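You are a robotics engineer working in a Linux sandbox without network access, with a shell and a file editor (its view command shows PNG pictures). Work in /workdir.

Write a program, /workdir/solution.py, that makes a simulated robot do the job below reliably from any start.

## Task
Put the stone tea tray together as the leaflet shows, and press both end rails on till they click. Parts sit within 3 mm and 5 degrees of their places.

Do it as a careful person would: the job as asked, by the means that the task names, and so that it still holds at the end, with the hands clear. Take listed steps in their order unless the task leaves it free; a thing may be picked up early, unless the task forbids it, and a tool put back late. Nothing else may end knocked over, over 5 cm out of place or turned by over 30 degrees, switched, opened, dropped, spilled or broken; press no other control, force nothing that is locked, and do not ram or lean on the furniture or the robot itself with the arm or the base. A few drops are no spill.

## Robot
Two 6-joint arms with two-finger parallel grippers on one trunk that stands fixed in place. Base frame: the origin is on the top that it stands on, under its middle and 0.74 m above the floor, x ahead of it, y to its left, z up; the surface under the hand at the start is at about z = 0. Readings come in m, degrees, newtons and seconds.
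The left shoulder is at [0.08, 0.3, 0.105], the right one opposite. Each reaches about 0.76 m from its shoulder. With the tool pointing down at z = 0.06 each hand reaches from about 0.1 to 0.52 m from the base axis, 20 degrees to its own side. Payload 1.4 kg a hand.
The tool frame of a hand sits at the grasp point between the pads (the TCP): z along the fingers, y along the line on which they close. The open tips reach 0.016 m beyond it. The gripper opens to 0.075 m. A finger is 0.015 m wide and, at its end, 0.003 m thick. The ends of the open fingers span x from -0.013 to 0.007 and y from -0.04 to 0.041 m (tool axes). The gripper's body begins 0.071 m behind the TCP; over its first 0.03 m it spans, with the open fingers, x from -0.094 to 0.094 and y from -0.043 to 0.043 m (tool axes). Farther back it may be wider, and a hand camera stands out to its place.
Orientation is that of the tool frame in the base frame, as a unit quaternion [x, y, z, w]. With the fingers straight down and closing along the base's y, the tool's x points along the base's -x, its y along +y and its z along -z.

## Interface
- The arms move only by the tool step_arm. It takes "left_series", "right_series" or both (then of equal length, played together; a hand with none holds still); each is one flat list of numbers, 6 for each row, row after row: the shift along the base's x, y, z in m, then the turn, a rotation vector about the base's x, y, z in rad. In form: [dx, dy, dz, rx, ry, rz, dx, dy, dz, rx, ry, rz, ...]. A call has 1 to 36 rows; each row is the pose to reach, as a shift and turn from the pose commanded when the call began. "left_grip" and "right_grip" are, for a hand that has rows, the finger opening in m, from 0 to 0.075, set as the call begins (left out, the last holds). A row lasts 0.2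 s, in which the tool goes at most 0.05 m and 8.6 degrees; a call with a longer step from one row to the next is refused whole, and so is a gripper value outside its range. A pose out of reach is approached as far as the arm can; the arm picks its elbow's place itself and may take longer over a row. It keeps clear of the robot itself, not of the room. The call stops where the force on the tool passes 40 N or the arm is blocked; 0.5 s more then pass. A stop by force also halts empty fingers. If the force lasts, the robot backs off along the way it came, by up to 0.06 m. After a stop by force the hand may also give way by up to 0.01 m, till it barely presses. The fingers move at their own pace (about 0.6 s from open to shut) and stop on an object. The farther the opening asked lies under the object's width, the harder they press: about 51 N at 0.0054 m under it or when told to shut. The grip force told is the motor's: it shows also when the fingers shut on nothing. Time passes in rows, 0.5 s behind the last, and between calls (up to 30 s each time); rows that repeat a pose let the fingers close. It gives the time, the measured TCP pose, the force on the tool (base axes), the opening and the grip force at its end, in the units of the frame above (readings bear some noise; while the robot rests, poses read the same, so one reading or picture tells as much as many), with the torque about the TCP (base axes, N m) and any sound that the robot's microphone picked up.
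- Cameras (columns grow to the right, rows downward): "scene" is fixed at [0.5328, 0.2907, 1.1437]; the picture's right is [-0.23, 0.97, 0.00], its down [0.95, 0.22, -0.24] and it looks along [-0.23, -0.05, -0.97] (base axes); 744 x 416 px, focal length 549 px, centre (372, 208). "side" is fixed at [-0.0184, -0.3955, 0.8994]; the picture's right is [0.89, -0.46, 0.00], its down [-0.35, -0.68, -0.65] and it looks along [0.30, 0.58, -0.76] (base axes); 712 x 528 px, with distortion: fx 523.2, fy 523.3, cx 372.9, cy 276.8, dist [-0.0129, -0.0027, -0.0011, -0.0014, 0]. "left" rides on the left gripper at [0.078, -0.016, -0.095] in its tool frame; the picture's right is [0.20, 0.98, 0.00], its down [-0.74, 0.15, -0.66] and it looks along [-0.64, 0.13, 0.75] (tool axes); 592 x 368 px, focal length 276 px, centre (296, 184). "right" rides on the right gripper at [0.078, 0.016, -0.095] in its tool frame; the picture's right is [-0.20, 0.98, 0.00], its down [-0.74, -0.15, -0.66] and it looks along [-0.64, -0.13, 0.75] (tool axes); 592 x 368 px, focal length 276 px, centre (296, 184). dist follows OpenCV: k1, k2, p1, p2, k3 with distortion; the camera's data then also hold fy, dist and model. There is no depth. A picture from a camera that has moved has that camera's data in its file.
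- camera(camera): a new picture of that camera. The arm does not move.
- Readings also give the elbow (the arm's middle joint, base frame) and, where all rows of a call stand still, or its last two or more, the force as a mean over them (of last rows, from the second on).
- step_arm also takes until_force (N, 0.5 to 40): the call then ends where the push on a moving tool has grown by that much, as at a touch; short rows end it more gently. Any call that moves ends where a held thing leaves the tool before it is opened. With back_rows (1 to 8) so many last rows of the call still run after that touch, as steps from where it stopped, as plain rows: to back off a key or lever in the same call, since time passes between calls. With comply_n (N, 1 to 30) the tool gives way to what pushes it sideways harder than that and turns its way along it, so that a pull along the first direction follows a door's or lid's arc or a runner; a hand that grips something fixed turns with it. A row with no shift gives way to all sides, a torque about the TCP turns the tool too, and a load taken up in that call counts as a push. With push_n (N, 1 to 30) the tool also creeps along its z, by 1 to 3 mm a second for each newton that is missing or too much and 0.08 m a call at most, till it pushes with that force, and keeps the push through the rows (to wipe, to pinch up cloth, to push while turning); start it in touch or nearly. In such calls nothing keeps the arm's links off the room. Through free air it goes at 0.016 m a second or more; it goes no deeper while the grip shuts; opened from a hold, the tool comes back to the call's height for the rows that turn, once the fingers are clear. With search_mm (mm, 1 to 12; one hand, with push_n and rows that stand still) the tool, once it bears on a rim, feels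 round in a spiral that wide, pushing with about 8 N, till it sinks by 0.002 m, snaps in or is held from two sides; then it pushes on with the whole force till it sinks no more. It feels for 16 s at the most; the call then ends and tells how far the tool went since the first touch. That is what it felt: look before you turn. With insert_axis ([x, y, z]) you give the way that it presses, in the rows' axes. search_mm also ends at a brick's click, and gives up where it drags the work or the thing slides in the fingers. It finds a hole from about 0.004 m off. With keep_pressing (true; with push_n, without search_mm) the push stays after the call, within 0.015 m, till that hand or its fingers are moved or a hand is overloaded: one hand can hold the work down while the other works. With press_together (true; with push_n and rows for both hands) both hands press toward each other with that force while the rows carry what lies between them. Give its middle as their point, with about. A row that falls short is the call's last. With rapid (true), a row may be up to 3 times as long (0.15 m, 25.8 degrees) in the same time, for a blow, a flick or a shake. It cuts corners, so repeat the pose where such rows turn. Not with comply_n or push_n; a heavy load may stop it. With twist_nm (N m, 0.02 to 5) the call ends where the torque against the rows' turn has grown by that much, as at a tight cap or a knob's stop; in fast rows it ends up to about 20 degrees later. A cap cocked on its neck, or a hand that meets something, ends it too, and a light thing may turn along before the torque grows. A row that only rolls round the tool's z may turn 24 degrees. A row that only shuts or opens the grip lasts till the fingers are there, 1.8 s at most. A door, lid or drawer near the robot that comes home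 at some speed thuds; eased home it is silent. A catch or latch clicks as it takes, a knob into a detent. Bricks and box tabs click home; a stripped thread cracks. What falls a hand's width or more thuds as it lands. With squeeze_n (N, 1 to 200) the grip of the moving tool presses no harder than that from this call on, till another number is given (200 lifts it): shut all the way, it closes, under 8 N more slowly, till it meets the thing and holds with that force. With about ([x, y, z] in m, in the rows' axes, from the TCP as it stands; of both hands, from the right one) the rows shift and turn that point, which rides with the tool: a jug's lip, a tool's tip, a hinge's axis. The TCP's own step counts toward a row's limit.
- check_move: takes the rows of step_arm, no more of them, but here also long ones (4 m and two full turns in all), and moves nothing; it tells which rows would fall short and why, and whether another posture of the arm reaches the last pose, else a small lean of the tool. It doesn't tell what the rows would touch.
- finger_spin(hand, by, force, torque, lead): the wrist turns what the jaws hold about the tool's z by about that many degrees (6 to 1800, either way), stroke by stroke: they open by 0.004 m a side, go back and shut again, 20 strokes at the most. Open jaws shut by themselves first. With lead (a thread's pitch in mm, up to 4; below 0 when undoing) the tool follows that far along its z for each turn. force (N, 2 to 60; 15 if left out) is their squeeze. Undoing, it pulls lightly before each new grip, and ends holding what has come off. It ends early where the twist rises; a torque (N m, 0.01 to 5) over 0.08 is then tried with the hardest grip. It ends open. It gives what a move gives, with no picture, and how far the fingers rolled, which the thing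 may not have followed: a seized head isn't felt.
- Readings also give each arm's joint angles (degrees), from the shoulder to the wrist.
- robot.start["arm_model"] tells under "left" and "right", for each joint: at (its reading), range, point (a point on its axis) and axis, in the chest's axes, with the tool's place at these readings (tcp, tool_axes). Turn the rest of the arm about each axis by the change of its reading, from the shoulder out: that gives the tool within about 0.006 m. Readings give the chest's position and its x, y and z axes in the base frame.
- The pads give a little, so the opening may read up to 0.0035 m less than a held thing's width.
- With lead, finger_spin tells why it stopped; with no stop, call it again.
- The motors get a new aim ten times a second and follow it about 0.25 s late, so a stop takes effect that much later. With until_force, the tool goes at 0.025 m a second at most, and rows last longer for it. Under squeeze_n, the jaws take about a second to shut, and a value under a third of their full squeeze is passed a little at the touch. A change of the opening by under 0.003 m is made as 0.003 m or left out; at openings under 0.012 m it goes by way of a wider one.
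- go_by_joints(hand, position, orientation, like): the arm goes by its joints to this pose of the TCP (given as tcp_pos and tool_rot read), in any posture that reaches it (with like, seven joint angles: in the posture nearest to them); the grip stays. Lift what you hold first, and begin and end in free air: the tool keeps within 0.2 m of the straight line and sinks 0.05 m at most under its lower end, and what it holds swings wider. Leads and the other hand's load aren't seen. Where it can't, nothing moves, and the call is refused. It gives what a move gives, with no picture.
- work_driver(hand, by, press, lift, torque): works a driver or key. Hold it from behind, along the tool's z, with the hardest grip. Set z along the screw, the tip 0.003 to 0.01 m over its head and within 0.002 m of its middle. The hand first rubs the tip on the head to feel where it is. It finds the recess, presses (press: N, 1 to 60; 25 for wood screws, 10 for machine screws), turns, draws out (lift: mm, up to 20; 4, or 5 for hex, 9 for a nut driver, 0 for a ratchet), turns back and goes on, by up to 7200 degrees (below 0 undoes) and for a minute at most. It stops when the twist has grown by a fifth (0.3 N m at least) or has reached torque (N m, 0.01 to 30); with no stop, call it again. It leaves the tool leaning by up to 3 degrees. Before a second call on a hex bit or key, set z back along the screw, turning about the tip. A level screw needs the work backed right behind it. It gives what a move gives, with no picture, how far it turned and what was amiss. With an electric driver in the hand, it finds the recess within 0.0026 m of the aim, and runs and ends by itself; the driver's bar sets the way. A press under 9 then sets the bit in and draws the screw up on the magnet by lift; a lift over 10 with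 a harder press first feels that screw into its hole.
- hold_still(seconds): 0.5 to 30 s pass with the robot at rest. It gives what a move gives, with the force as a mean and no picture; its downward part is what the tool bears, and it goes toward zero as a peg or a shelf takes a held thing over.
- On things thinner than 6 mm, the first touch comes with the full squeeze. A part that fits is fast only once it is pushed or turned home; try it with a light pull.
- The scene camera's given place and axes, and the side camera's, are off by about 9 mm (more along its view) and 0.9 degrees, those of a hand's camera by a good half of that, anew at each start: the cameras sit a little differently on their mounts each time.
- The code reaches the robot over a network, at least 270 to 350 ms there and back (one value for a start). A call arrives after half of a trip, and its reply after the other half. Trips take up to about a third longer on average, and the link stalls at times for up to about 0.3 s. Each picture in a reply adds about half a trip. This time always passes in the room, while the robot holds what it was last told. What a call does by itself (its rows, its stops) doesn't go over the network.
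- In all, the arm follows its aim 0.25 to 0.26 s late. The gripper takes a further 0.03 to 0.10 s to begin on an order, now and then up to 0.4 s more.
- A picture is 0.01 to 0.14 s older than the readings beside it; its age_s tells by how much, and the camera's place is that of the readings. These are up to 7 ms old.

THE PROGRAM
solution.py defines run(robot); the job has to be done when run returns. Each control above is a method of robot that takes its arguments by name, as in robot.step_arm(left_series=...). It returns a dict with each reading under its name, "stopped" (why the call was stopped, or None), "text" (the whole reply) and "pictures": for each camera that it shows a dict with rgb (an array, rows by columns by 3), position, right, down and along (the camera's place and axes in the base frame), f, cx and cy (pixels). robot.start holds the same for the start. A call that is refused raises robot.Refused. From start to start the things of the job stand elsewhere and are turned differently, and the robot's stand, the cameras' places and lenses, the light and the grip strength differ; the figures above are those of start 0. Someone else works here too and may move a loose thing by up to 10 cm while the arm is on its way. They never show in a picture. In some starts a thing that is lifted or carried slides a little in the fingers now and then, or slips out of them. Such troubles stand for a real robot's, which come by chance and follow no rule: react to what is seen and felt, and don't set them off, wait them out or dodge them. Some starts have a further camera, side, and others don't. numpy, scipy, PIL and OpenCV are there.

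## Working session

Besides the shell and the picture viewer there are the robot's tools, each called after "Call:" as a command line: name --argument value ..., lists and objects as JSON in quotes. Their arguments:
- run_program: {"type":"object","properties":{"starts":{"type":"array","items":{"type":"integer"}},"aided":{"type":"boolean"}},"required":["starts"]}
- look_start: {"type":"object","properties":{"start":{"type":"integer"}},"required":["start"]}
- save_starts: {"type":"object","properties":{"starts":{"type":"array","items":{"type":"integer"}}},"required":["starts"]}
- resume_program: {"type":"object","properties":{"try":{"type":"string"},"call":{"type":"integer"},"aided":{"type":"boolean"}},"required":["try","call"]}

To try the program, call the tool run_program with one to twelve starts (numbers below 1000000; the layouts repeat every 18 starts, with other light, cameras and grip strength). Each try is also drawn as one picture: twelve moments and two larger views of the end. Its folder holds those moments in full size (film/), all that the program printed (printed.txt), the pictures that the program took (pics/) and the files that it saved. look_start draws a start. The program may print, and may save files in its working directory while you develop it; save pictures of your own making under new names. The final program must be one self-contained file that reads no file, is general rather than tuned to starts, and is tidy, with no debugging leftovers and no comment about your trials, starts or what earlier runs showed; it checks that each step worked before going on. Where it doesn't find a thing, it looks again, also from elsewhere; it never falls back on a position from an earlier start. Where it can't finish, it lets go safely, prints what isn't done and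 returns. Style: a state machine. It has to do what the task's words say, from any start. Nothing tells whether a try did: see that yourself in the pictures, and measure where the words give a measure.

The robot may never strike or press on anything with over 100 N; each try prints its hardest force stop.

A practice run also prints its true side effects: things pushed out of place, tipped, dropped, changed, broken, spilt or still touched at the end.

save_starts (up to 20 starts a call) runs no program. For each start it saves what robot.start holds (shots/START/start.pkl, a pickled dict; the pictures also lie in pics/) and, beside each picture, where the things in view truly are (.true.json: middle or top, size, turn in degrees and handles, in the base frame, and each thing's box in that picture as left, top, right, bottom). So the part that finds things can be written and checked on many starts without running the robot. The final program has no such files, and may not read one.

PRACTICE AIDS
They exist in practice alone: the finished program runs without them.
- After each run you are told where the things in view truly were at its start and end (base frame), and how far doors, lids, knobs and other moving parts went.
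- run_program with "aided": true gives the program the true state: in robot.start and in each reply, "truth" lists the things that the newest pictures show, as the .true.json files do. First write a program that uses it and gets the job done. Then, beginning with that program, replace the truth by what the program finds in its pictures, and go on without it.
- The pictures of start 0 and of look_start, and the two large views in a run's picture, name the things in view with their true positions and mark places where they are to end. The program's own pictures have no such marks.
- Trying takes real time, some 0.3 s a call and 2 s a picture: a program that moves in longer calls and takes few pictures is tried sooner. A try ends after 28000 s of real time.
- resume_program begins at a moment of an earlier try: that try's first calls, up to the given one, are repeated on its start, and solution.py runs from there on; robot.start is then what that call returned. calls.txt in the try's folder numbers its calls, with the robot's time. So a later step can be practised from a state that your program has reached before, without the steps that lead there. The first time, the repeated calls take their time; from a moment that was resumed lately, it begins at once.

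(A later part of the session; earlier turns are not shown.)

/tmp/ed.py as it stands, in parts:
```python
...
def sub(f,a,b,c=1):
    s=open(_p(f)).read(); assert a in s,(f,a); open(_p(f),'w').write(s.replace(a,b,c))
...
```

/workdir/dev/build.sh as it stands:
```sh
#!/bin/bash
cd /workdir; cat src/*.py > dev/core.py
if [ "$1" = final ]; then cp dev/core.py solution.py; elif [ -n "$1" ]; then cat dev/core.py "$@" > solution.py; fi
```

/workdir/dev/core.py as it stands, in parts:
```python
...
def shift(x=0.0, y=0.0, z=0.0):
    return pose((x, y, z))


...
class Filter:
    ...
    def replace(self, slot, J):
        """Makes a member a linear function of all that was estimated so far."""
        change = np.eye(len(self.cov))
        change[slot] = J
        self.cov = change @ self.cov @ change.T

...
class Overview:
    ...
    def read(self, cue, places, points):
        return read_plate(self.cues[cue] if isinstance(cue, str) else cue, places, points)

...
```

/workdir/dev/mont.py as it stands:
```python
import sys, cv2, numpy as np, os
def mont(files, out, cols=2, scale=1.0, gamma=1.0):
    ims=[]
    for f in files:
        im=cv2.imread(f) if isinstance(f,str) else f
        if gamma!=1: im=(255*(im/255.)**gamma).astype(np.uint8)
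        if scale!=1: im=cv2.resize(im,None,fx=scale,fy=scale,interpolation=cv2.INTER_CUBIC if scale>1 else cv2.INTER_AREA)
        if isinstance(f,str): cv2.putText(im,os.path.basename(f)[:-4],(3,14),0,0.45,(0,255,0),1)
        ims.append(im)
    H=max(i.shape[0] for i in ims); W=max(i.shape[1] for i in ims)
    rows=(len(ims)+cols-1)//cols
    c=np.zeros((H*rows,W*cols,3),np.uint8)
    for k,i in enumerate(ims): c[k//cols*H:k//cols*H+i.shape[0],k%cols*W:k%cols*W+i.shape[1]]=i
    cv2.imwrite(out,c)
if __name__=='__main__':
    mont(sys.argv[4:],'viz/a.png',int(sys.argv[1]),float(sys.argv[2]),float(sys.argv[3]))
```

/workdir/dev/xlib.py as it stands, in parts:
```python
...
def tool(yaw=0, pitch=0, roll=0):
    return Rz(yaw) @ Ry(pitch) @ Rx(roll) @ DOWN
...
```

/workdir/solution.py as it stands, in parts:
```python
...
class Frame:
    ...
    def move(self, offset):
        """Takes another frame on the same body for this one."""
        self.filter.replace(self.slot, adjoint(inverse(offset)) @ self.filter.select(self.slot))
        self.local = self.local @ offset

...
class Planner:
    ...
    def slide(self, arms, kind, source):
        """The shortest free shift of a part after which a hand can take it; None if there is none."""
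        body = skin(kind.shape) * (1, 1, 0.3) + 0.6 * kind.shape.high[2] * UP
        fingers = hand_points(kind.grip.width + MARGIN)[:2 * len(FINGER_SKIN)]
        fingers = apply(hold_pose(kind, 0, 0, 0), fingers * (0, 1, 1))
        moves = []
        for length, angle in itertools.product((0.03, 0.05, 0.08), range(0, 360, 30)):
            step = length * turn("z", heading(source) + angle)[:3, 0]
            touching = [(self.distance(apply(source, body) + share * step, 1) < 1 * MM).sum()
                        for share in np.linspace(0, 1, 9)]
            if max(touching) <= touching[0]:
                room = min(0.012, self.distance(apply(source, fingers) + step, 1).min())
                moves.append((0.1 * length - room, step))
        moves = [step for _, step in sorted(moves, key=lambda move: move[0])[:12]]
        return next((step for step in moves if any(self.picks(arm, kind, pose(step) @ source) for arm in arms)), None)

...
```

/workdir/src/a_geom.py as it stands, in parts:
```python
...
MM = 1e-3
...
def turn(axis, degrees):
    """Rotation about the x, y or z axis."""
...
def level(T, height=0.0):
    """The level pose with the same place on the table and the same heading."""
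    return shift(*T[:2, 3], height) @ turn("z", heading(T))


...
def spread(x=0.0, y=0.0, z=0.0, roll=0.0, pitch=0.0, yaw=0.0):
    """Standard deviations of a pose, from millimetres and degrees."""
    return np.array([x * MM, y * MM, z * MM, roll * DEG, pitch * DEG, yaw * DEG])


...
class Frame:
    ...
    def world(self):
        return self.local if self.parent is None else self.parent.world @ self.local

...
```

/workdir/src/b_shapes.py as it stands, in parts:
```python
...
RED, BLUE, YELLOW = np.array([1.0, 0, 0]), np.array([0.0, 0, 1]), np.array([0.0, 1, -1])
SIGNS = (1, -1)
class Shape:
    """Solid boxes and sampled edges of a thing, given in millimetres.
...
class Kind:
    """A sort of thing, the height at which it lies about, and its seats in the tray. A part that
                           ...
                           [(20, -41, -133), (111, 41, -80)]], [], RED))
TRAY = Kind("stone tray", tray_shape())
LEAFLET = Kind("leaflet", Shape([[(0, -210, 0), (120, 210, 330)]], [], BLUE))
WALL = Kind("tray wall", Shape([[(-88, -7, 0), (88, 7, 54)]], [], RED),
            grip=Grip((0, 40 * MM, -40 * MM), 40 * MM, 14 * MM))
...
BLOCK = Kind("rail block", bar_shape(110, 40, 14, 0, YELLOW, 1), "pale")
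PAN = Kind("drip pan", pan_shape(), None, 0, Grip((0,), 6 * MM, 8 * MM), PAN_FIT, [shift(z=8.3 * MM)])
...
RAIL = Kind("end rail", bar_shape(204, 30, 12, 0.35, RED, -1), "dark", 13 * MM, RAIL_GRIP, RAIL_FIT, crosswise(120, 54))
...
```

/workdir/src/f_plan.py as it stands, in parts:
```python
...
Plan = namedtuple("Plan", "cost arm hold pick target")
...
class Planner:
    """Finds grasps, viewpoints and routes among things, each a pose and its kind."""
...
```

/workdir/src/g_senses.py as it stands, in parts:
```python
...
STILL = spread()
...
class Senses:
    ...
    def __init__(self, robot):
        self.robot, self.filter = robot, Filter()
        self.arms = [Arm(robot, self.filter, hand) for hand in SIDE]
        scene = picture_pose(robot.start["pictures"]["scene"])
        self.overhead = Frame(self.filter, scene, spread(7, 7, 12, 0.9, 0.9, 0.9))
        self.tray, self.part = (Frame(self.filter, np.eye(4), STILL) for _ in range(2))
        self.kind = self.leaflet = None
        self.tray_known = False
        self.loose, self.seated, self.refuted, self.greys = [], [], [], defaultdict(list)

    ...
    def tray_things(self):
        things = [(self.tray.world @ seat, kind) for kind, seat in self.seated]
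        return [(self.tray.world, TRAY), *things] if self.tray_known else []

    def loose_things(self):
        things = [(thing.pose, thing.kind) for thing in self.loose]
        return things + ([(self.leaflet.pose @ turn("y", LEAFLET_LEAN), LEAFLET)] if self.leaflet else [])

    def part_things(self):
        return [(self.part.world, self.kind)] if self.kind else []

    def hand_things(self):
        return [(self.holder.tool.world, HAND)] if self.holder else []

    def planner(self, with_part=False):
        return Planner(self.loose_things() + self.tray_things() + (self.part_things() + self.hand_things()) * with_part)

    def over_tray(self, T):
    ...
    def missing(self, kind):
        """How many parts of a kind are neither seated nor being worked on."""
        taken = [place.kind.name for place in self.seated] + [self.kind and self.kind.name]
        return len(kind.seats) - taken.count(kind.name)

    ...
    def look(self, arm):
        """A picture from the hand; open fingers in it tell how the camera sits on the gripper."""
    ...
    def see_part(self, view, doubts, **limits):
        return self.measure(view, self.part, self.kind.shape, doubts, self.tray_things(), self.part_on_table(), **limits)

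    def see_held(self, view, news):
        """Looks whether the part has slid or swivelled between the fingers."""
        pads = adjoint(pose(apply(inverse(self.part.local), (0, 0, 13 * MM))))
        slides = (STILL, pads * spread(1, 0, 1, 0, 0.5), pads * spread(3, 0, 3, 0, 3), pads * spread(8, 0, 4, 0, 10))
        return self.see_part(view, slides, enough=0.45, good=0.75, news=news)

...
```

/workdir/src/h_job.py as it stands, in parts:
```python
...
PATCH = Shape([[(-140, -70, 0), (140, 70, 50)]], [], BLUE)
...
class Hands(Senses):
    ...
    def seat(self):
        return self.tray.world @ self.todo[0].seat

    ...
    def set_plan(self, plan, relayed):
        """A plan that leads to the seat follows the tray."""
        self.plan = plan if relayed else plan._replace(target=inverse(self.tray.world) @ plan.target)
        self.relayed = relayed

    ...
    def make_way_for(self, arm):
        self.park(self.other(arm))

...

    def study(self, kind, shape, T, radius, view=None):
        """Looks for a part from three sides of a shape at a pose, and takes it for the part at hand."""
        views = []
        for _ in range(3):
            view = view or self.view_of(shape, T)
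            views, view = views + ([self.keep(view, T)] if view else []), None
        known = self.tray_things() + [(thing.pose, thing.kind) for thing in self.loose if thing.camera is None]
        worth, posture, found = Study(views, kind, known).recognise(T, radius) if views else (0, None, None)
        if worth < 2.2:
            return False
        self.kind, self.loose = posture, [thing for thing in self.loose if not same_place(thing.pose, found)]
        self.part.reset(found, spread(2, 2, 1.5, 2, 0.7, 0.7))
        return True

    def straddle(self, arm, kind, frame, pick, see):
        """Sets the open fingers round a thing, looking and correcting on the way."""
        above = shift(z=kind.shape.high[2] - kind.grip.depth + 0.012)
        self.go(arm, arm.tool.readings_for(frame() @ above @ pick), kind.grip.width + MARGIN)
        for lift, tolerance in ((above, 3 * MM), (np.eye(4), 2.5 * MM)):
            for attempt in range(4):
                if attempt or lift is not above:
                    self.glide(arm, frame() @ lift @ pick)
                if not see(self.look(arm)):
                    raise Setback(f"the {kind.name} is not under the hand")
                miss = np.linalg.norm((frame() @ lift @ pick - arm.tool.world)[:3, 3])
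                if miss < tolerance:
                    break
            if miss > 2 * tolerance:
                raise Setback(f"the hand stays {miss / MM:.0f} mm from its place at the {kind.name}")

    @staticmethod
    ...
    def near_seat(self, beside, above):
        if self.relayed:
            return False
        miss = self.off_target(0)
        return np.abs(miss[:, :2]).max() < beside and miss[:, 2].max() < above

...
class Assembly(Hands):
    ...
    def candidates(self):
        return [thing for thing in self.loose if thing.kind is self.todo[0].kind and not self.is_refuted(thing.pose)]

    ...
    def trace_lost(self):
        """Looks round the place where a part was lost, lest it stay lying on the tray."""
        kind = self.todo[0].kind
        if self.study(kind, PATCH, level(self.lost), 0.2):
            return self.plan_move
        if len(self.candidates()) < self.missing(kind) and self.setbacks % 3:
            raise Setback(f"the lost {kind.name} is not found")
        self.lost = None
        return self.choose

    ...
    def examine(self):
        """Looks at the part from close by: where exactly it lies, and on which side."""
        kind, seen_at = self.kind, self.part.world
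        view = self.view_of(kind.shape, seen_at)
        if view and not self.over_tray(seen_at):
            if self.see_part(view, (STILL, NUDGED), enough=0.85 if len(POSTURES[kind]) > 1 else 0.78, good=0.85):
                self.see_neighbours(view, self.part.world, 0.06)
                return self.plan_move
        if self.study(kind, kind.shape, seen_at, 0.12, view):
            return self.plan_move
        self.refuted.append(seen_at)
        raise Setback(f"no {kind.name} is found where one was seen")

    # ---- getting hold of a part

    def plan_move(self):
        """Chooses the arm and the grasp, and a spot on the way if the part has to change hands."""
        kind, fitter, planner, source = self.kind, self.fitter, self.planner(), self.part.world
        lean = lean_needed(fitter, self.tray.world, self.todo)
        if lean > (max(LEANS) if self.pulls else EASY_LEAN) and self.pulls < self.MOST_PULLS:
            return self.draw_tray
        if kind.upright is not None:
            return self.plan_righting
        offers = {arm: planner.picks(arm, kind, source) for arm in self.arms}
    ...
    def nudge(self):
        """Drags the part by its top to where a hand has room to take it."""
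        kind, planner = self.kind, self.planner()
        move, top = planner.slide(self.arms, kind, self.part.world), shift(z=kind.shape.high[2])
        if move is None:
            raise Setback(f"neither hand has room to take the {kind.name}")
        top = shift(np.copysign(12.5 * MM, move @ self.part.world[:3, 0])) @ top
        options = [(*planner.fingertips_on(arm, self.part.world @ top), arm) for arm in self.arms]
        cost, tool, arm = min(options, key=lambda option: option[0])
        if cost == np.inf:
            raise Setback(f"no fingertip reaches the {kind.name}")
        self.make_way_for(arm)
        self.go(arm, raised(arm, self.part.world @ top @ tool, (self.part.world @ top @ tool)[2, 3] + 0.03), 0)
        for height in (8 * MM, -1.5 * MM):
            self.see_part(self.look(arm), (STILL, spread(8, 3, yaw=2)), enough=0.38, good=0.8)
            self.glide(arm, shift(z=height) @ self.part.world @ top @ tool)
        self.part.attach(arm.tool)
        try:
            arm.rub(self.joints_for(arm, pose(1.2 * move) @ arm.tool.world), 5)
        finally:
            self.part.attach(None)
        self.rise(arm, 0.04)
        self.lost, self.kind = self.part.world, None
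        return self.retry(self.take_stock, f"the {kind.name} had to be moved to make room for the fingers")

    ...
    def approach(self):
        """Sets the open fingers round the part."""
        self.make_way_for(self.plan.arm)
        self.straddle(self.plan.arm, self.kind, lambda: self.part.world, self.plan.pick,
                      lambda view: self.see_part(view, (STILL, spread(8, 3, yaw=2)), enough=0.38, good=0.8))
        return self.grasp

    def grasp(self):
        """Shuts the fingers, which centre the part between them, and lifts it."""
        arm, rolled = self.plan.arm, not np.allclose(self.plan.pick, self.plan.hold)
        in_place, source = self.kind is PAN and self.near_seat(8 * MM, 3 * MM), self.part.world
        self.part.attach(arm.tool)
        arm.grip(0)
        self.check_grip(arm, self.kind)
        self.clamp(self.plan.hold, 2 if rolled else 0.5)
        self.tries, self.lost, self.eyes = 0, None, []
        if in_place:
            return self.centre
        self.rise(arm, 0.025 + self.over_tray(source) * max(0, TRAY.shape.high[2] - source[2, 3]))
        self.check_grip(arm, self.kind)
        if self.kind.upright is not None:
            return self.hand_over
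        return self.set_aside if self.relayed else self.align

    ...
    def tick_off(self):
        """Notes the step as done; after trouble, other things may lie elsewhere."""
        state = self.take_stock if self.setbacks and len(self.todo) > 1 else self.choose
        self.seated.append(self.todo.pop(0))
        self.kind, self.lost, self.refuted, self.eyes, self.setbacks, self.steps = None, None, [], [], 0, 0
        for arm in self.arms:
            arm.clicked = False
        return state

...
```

```bash
cd /workdir; grep -E "recognise|survey" runs/032_start64/log.txt | tail -14 | cut -c1-220; ls runs/032_start64/film | tail -3; python3 dev/st.py runs/032_start64/study_824.pkl | tail -5
```

```text
827 2361    survey leaflet rail(168,61,72|109) rail(220,292,88|106)
834 2382    recognise 0 3.34 [291. 201.   9.  31.  31.  85.] 5s true-est [5.2 8.2 3.6 0.2] TILT 41
838 2406    survey leaflet rail(168,60,71|111) rail(220,289,90|106)
846 2432    recognise 0 4.28 [291. 193.   5.  31.  28.  86.] 5s true-est [13.1 11.   6.7 -0.2] TILT 41
849 2450    survey leaflet rail(168,60,71|110) rail(219,290,91|107)
856 2471    recognise 0 4.32 [291. 202.   8.  32.  31.  85.] 5s true-est [4.3 8.9 3.9 0.1] TILT 41
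859 2491    survey leaflet rail(167,57,71|110) rail(219,289,91|108)
866 2511    recognise 0 0.84 [301. 198.  26. -15.   9.  91.] 2s true-est [10.1 14.2 -5.8 -2.2] TILT 41
869 2527    survey leaflet rail(168,61,72|110) rail(219,289,90|108)
876 2549    recognise 0 3.81 [291. 200.   7.  29.  27.  85.] 4s true-est [5.6 9.3 5.5 0.4] TILT 41
880 2574    survey leaflet rail(166,56,72|108) rail(219,287,90|107)
887 2595    recognise 0 2.79 [292. 199.   3.  38.  38.  83.] 4s true-est [ 6.9 13.7  5.4  0.5] TILT 41
890 2611    survey leaflet rail(168,61,71|110) rail(220,287,90|106)
897 2630    recognise 0 2.61 [292. 198.   6.  30.  28.  85.] 4s true-est [ 8.3 10.4  5.5  0.3] TILT 41
09_2314s.png
10_2492s.png
11_2631s.png
/032_start64/study_824 end rail w0.2 post 0 worth 7.41 col 0.82 [291. 201.   8.  31.  31.  85.] err [-1.  1. -4.] tilt 41 12s
[([292.0, 199.0, 10.0], 179.0, 41), ([426.0, 270.0, 55.0], 86.0, 0)]
```

View /workdir/viz/a.png

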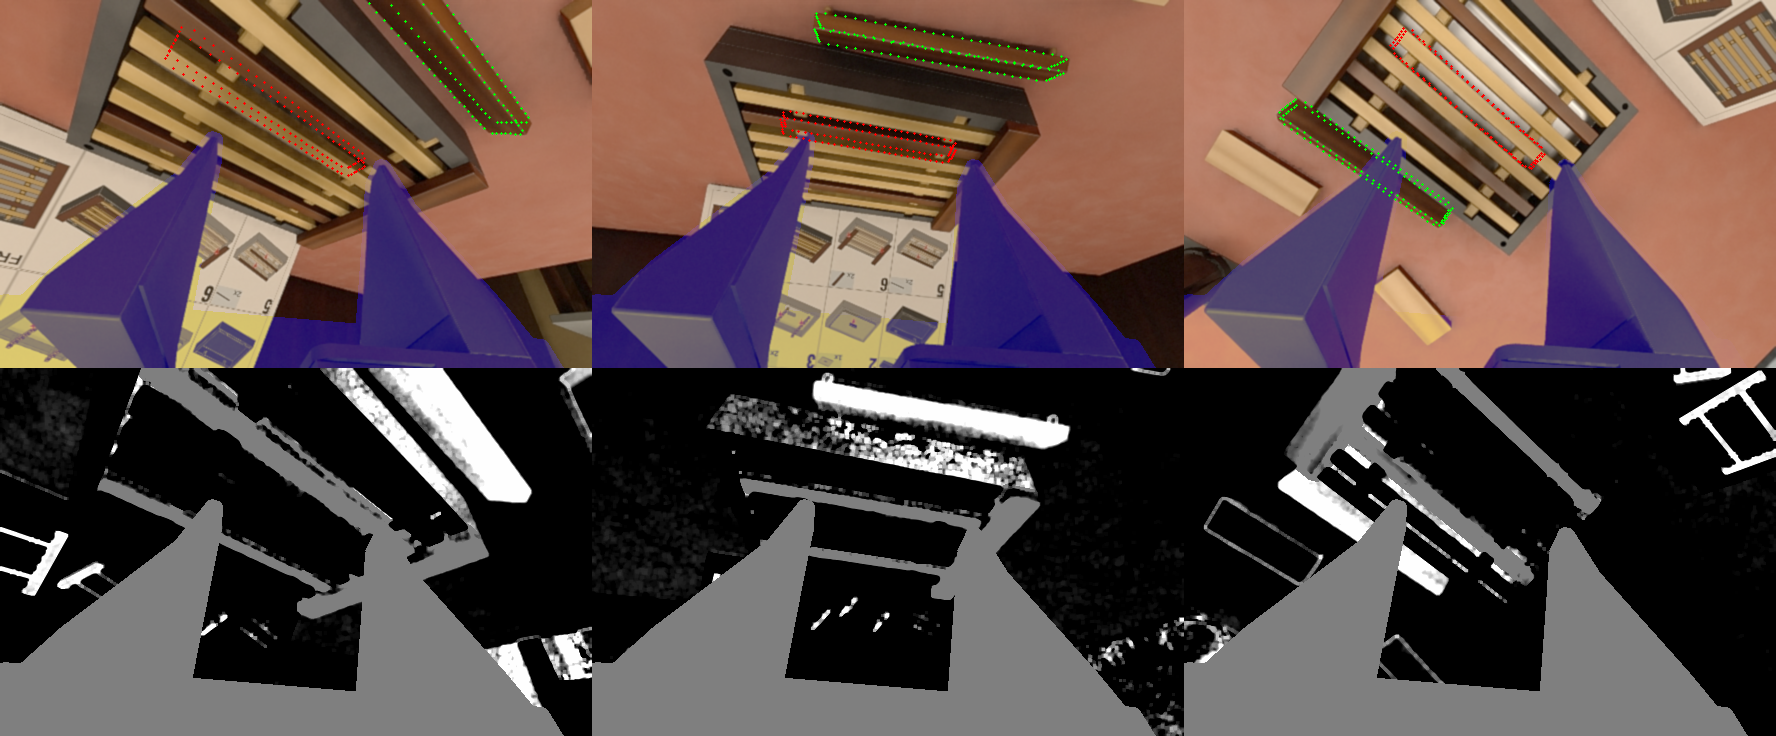

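```bash
cd /workdir; cp -r src /tmp/src_032; cat /tmp/ed.py; cat > /tmp/e1.py <<'EOF'
exec(open('/tmp/ed.py').read())
H, G, F, B = 'src/h_job.py', 'src/g_senses.py', 'src/f_plan.py', 'src/b_shapes.py'
# implied blocks and bumps
sub(G, '''    def planner(self, with_part=False):
        return Planner(self.loose_things() + self.tray_things() + (self.part_things() + self.hand_things()) * with_part)
''', '''    def unseen_things(self):
        """The blocks that rails may hide, and whatever has stopped the fingers."""
        return [(level(thing.pose), BLOCK) for thing in self.loose if thing.kind is RAIL] + [(T, BUMP) for T in self.bumps]

    def planner(self, with_part=False):
        things = self.loose_things() + self.tray_things() + self.unseen_things()
        return Planner(things + (self.part_things() + self.hand_things()) * with_part)
''')
sub(G, '''self.loose, self.seated, self.refuted, self.greys = [], [], [], defaultdict(list)''',
 '''self.loose, self.seated, self.refuted, self.bumps, self.greys = [], [], [], [], defaultdict(list)''')
sub(B, '''TRAY = Kind("stone tray"''', '''BUMP = Kind("unseen obstacle", Shape([[(-3, -25, 10), (3, 25, 20)]], [], RED))
TRAY = Kind("stone tray"''')
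sub(H, '''        self.make_way_for(self.plan.arm)
        self.straddle(self.plan.arm, self.kind, lambda: self.part.world, self.plan.pick,
                      lambda view: self.see_part(view, (STILL, spread(8, 3, yaw=2)), enough=0.38, good=0.8))
        return self.grasp
''', '''        arm, pick = self.plan.arm, self.plan.pick
        self.make_way_for(arm)
        self.straddle(arm, self.kind, lambda: self.part.world, pick, self.see_close)
        return self.grasp
''')
sub(H, '''            if miss > 2 * tolerance:
                raise''', '''            if miss > 2 * tolerance:
                self.bumps += [arm.tool.world] * (lift is not above and kind not in (PAN, WALL))
                raise''')
sub(H, '''            self.see_part(self.look(arm), (STILL, spread(8, 3, yaw=2)), enough=0.38, good=0.8)
''', '''            self.see_close(self.look(arm))
''')
sub(G, '''    def see_held(self''', '''    def see_close(self, view):
        """Looks at a part that the fingers hide some of."""
        return self.see_part(view, (STILL, spread(8, 3, yaw=2)), enough=0.38, good=0.8)

    def see_held(self''')
sub(H, '''        self.kind, self.lost, self.refuted, self.eyes, self.setbacks, self.steps = None, None, [], [], 0, 0
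''', '''        self.kind, self.lost, self.setbacks, self.steps = None, None, 0, 0
        self.refuted, self.bumps, self.eyes = [], [], []
''')
sub(H, '''self.tries, self.lost, self.eyes = 0, None, []''', '''self.tries, self.lost, self.bumps, self.eyes = 0, None, [], []''')
# a part that fell into its seat; threshold
sub(H, '''def study(self, kind, shape, T, radius, view=None):''', '''def study(self, kind, shape, T, radius, view=None, enough=2.2):''')
sub(H, '''if worth < 2.2:''', '''if worth < enough:''')
sub(H, '''        if self.study(kind, PATCH, level(self.lost), 0.2):
            return self.plan_move
        if len(self.candidates()) < self.missing(kind) and self.setbacks % 3:
''', '''        one_short = len(self.candidates()) < self.missing(kind)
        if self.study(kind, PATCH, level(self.lost), 0.2, enough=2.2 if one_short else 3.2):
            return self.take_up
        if one_short and self.setbacks % 3:
''')
sub(H, '''        if self.study(kind, kind.shape, seen_at, 0.12, view):
            return self.plan_move
''', '''        if self.study(kind, kind.shape, seen_at, 0.12, view):
            return self.take_up
''')
sub(H, '''    # ---- getting hold of a part

''', '''    def take_up(self):
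        """Goes on with a stray part, which may have fallen right into its seat."""
        end = 180 * (self.seat[:3, 0] @ self.part.world[:3, 0] < 0)
        self.set_plan(Plan(0, self.fitter, None, None, self.seat @ turn("z", end)), False)
        return self.inspect if self.kind.upright is None and self.near_seat(4 * MM, 4 * MM) else self.plan_move

    # ---- getting hold of a part

''')
EOF
python3 /tmp/e1.py; grep -n "def level" -A8 src/a_geom.py; grep -n "FINGERTIP *=" src/*.py
```

```text
def _p(f): return '/workdir/src/'+(f if f.endswith('.py') else f+'.py')
def sub(f,a,b,c=1):
    s=open(_p(f)).read(); assert a in s,(f,a); open(_p(f),'w').write(s.replace(a,b,c))
def between(f,a,b,new):
    s=open(_p(f)).read(); i=s.index(a); j=s.index(b,i) if b else len(s); open(_p(f),'w').write(s[:i]+new+s[j:])
77:def level(T, height=0.0):
78-    """The level pose with the same place on the table and the same heading."""
79-    return shift(*T[:2, 3], height) @ turn("z", heading(T))
80-
81-
82-def apart(A, B):
83-    """Distance between two poses as seen from above."""
84-    return np.linalg.norm((A - B)[:2, 3])
85-
src/a_geom.py:107:FINGERTIP = 16 * MMTraceback (most recent call last):
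  File "/tmp/e1.py", line 4, in <module>
    sub(G, '''    def planner(self, with_part=False):
    ~~~^^^^^^^^^^^^^^^^^^^^^^^^^^^^^^^^^^^^^^^^^^^^^^
            return Planner(self.loose_things() + self.tray_things() + (self.part_things() + self.hand_things()) * with_part)
            ^^^^^^^^^^^^^^^^^^^^^^^^^^^^^^^^^^^^^^^^^^^^^^^^^^^^^^^^^^^^^^^^^^^^^^^^^^^^^^^^^^^^^^^^^^^^^^^^^^^^^^^^^^^^^^^^
    ...<6 lines>...
            return Planner(things + (self.part_things() + self.hand_things()) * with_part)
            ^^^^^^^^^^^^^^^^^^^^^^^^^^^^^^^^^^^^^^^^^^^^^^^^^^^^^^^^^^^^^^^^^^^^^^^^^^^^^^
    ''')
    ^^^^
  File "<string>", line 3, in sub
FileNotFoundError: [Errno 2] No such file or directory: '/workdir/src/src/g_senses.py'
```

```bash
cd /workdir; sed -i "s#'src/h_job.py', 'src/g_senses.py', 'src/f_plan.py', 'src/b_shapes.py'#'h_job', 'g_senses', 'f_plan', 'b_shapes'#" /tmp/e1.py
python3 - <<'EOF'
s=open('/tmp/e1.py').read()
s=s.replace("Shape([[(-3, -25, 10), (3, 25, 20)]]","Shape([[(-10, -2, 0), (10, 2, 30)]]")
s=s.replace('''                self.bumps += [arm.tool.world] * (lift is not above and kind not in (PAN, WALL))
''','''                if lift is not above and kind not in (PAN, WALL):
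                    self.bumps += [arm.tool.world @ shift(y=side * (arm.gap / 2 + 2 * MM)) for side in SIGNS]
''')
open('/tmp/e1.py','w').write(s)
EOF
python3 /tmp/e1.py; cat src/c_vision.py
```

```text
# ---------------------------------------------------------------- matching edges in a picture

Match = namedtuple("Match", "rows residual quality ends count pose")
EDGE_LEVEL = 8.0


def merit(match):
    if match is None:
        return 0.0
    return match.quality if match.ends is None else 0.75 * match.quality + 0.25 * match.ends


def picture_pose(picture):
    axes = np.column_stack([picture[name] for name in ("right", "down", "along")])
    return pose(picture["position"], Rotation.from_matrix(axes).as_matrix())


class View:
    """One picture, the frame of the camera that took it, and masks of what the robot hides in it
    and of the edges that are already explained; `grey` is the colour that the camera gives stone."""

    def __init__(self, picture, camera):
        self.camera, self.focal, self.grey = camera, picture["f"], np.array([65, 60, 51])
        self.centre = np.array([picture["cx"], picture["cy"]]) - 0.5
        self.image = cv2.GaussianBlur(picture["rgb"].astype(np.float32), (0, 0), 0.6)
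        self.hidden, self.explained = np.zeros((2, *self.image.shape[:2]), np.uint8)

    def project(self, points):
        return self.focal * points[..., :2] / np.maximum(points[..., 2:], 1e-3) + self.centre

    @staticmethod
    def unmarked(mask, pixels):
        index = np.clip(pixels, 0, np.array(mask.shape[::-1]) - 1).round().astype(int)
        return mask[index[..., 1], index[..., 0]] == 0

    def shows(self, pixels, border=3):
        inside = ((pixels > border) & (pixels < np.array(self.hidden.shape[::-1]) - 1 - border)).all(-1)
        return inside & self.unmarked(self.hidden, pixels)

    def paint(self, mask, points, margin, value=1):
        """Fills the convex outline of points that are given in the camera's frame."""
        points = points[points[:, 2] > 0.01]
        if len(points):
            hull = cv2.convexHull(self.project(points).clip(-5000, 5000).round().astype(np.int32))
            cv2.fillConvexPoly(mask, hull, value)
            cv2.polylines(mask, [hull], True, value, 2 * margin + 1)

    def hide(self, points, margin):
        self.paint(self.hidden, points, margin)

    def explain(self, T, shape, blockers):
        """Marks the edges of a known thing, so that they aren't taken for those of another."""
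        T = inverse(self.camera.world) @ T
        chosen = Matcher(self, shape, T, 0, blockers).visible(T)
        ends = [self.project(apply(T, shape.points + s * 4.5 * MM * shape.directions)[chosen]) for s in SIGNS]
        cv2.polylines(self.explained, list(np.stack(ends, 1).round().astype(np.int32)), False, 1, 2)

    def sample(self, pixels):
        return cv2.remap(self.image, pixels.astype(np.float32), None, cv2.INTER_LINEAR,
                         borderMode=cv2.BORDER_REPLICATE)

    def colours_at(self, points):
        """The colours at those points of the base frame that are in sight."""
        pixels = self.project(apply(inverse(self.camera.world), points))
        return self.sample(pixels[None])[0][self.shows(pixels)]

    def likeness(self, wood):
        """How much each pixel looks like pale or dark wood, from -1 to 1; the table is redder than both."""
        red, green, blue = (cv2.GaussianBlur(self.image, (0, 0), 1) * self.grey[1] / self.grey).transpose(2, 0, 1)
        tint, hue = (red - blue) / (red + blue + 6), (green - blue) / np.maximum(red - blue, 1)
        low, high = {"dark": (0.26, 0.48), "pale": (0.5, 0.85)}[wood]
        likeness = (np.min([tint - 0.13, hue - low, high - hue], axis=0) / 0.05).clip(-1, 1)
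        return cv2.morphologyEx(likeness.astype(np.float32), cv2.MORPH_OPEN, np.ones((3, 3)))


def blocked(eye, points, boxes, grow):
    """Which lines of sight from the eye to the points pass through one of the boxes."""
    rays = (points - eye)[:, None]
    rays = np.where(np.abs(rays) < 1e-9, 1e-9, rays)
    a, b = (boxes[:, 0] - grow - eye) / rays, (boxes[:, 1] + grow - eye) / rays
    enter, leave = np.minimum(a, b).max(-1), np.maximum(a, b).min(-1)
    return ((enter < leave) & (enter < 1) & (leave > 0)).any(1)


class Matcher:
    """Finds the pose of a shape in the camera's frame, near a predicted pose of known covariance.
    The blockers are things that may hide it, each as its pose in the base frame and its kind."""

    def __init__(self, view, shape, predicted, cov, blockers=(), on_table=True):
        self.view, self.shape, self.predicted, self.on_table = view, shape, predicted, on_table
        self.cov = cov + np.diag(spread(0.05, 0.05, 0.05, 0.01, 0.01, 0.01) ** 2)
        self.stiffness = np.linalg.inv(self.cov)
        self.clear = np.ones(len(shape.points), bool)
        for T, kind in blockers:
            camera = inverse(T) @ view.camera.world
            self.clear &= ~blocked(camera[:3, 3], apply(camera @ predicted, shape.points), kind.shape.boxes, 0.8 * MM)

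    def visible(self, T):
        points = apply(T, self.shape.points)
        shown = self.clear & (points[:, 2] > 0.03) & self.view.shows(self.view.project(points))
        shown[shown] = ~blocked(inverse(T)[:3, 3], self.shape.points[shown], self.shape.boxes, -0.15 * MM)
        return np.flatnonzero(shown)

    def geometry(self, T, chosen):
        """Pixels of the samples, their edges' normals, and how a change of pose moves them across."""
        own = self.shape.points[chosen]
        points = apply(T, own)
        pixels = self.view.project(points)
        tangents = self.view.project(apply(T, own + 1e-4 * self.shape.directions[chosen])) - pixels
        normals = tangents[:, ::-1] * (-1, 1) / (np.linalg.norm(tangents, axis=1, keepdims=True) + 1e-12)
        depth = points[:, 2:]
        pull = np.hstack([normals, -(normals * points[:, :2]).sum(1, keepdims=True) / depth])
        pull = self.view.focal / depth * pull @ T[:3, :3]
        return pixels, normals, np.hstack([pull, np.cross(own, pull)])

    def strengths(self, T, chosen, pixels, normals, J, reach):
        """Edge strength across each sample, in steps of half a pixel."""
        shape = self.shape
        offsets = np.arange(-reach - 1, reach + 1.01, 0.5)
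        grid = pixels[:, None] + offsets[:, None] * normals[:, None]
        tangents = (normals[:, ::-1] * (1, -1))[:, None]
        colours = sum(self.view.sample(grid + k * tangents) for k in (-1.5, 0, 1.5)) / 3
        change = colours[:, 3:-1] - colours[:, 1:-3]
        strength = np.linalg.norm(change, axis=-1) / (colours[:, 2:-2].mean(-1) / 150 + 0.04) ** 0.6
        inward, contrast = shape.inward[chosen], shape.contrast[chosen]
        crease = shape.on_top[chosen] & (((inverse(T)[:3, 3] - shape.points[chosen]) * inward).sum(1) < 0)
        expected = np.where(crease, 1, contrast if self.on_table else np.maximum(contrast, 0))
        expected = expected * np.sign((J[:, :3] * inward).sum(1))
        signed = np.where(crease[:, None], change.sum(-1), change @ shape.colour) * expected[:, None]
        strength *= np.where(signed < 0, 0.15, 1) * self.view.unmarked(self.view.explained, grid[:, 2:-2])
        return offsets[2:-2], strength, self.view.shows(grid[:, 2:-2], 1)

    def search(self, T, scale, random):
        """Coarse-to-fine random search among the poses that the covariance allows."""
        chosen = self.visible(T)
        if len(chosen) < 8:
            return T
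        chosen = chosen[::1 + len(chosen) // 250]
        pixels, normals, J = self.geometry(T, chosen)
        root = np.linalg.cholesky(self.cov) * scale
        reach = int(np.clip(3 * np.percentile(np.linalg.norm(J @ root, axis=1), 95), 4, 60))
        offsets, strength, shown = self.strengths(T, chosen, pixels, normals, J, reach)
        score = shown * strength ** 2 / (strength ** 2 + 4 * EDGE_LEVEL ** 2)
        score = np.pad(score - 0.7 * gaussian_filter1d(score, 16, axis=1), ((0, 0), (1, 1)))
        score *= (6 / np.bincount(self.shape.edge[chosen])[self.shape.edge[chosen]].clip(3, 20))[:, None] ** 0.5
        so_far = log(inverse(self.predicted) @ T)
        steps = np.vstack([np.zeros(6), random.normal(size=(2500, 6)) @ root.T * 1.2])
        blur = reach / 10
        for _ in range(6):
            blurred = gaussian_filter1d(score, max(1, 2 * blur), axis=1) * max(1, blur) ** 0.7
            index = ((steps @ J.T + reach) * 2 + 1.5).astype(int).clip(0, len(offsets) + 1)
            total = blurred[np.arange(len(J)), index].sum(1)
            total -= 0.4 * (((steps + so_far) @ self.stiffness) * (steps + so_far)).sum(1)
            best = steps[np.argsort(-total)[:25]]
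            near = np.linalg.cholesky(np.linalg.inv(2 * self.stiffness + 5 * J.T @ J / len(J) / max(blur, 0.5) ** 2))
            steps = np.vstack([best, np.repeat(best, 32, 0) + random.normal(size=(800, 6)) @ near.T])
            blur *= 0.6
        return T @ exp(best[0])

    def refine(self, T):
        """Pulls each sample to its nearest edge; gives what the picture alone says of the pose."""
        for tolerance in (2.5, 1.7, 1.2, 1.0, 0.8):
            chosen = self.visible(T)
            if len(chosen) < 8:
                return None
            pixels, normals, J = self.geometry(T, chosen)
            offsets, strength, shown = self.strengths(T, chosen, pixels, normals, J, 6)
            before, middle, after = strength[:, :-2], strength[:, 1:-1], strength[:, 2:]
            sure = (middle > before) & (middle >= after) & shown[:, :-2] & shown[:, 2:]
            sure = sure * middle ** 2 / (middle ** 2 + EDGE_LEVEL ** 2)
            peak = np.arange(len(J)), (sure / (1 + (offsets[1:-1] / tolerance / 1.5) ** 2)).argmax(1)
            bulge = np.minimum((before - 2 * middle + after)[peak], -1e-6)
            found = offsets[1:-1][peak[1]] + 0.25 * np.clip((before - after)[peak] / bulge, -1, 1)
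            edge = self.shape.edge[chosen]
            vague = self.shape.vague * self.view.focal / apply(T, self.shape.points[chosen])[:, 2]
            so_far, step = log(inverse(self.predicted) @ T), np.zeros(6)
            for _ in range(3):
                miss = found - J @ step
                support = sure[peak] / (1 + miss ** 2 / (tolerance ** 2 + 2 * vague ** 2)) ** 2
                weight = support / (0.3 + (0.035 + vague ** 2) * np.bincount(edge, support)[edge])
                information, pull = (J.T * weight) @ J, (J.T * weight) @ found
                step = np.linalg.solve(information + self.stiffness, pull - self.stiffness @ so_far)
            T = T @ exp(step)
        values, vectors = np.linalg.eigh(information)
        values = np.sqrt(values.clip(1e-3))
        rows = values[:, None] * vectors.T
        agrees = sure[peak] * (np.abs(miss) < np.hypot(1.25, 2 * vague))
        across = np.abs(self.shape.directions[chosen, 1]) > 0.9
        ends = agrees[across].mean() if across.sum() > 2 else None
        self.detail = (chosen, pixels, normals, found, miss, agrees, J)
        return Match(rows, vectors.T @ pull / values + rows @ so_far, agrees.mean(), ends, len(chosen), T)

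    def run(self):
        T, random = self.predicted, np.random.default_rng(0)
        chosen = self.visible(T)
        if len(chosen) < 8:
            return None
        J = self.geometry(T, chosen)[2]
        doubt = np.sqrt(((J @ self.cov) * J).sum(1).max())
        for scale in (1, 0.6, 0.3)[:np.searchsorted((1.2, 3, 10), doubt)]:
            T = self.search(T, scale, random)
        return self.refine(T)
```

```bash
cd /workdir; cat > /tmp/e2.py <<'EOF'
exec(open('/tmp/ed.py').read())
sub('f_plan', 'itertools.product((0.03, 0.05, 0.08), range(0, 360, 30))', 'itertools.product((0.03, 0.05, 0.08, 0.12), range(0, 360, 30))')
sub('f_plan', 'sorted(moves, key=lambda move: move[0])[:12]]', 'sorted(moves, key=lambda move: move[0])]')
EOF
python3 /tmp/e2.py; dev/build.sh dev/dbg.py; python3 -c "import ast;ast.parse(open('solution.py').read())"
```

```text
(no output)
```

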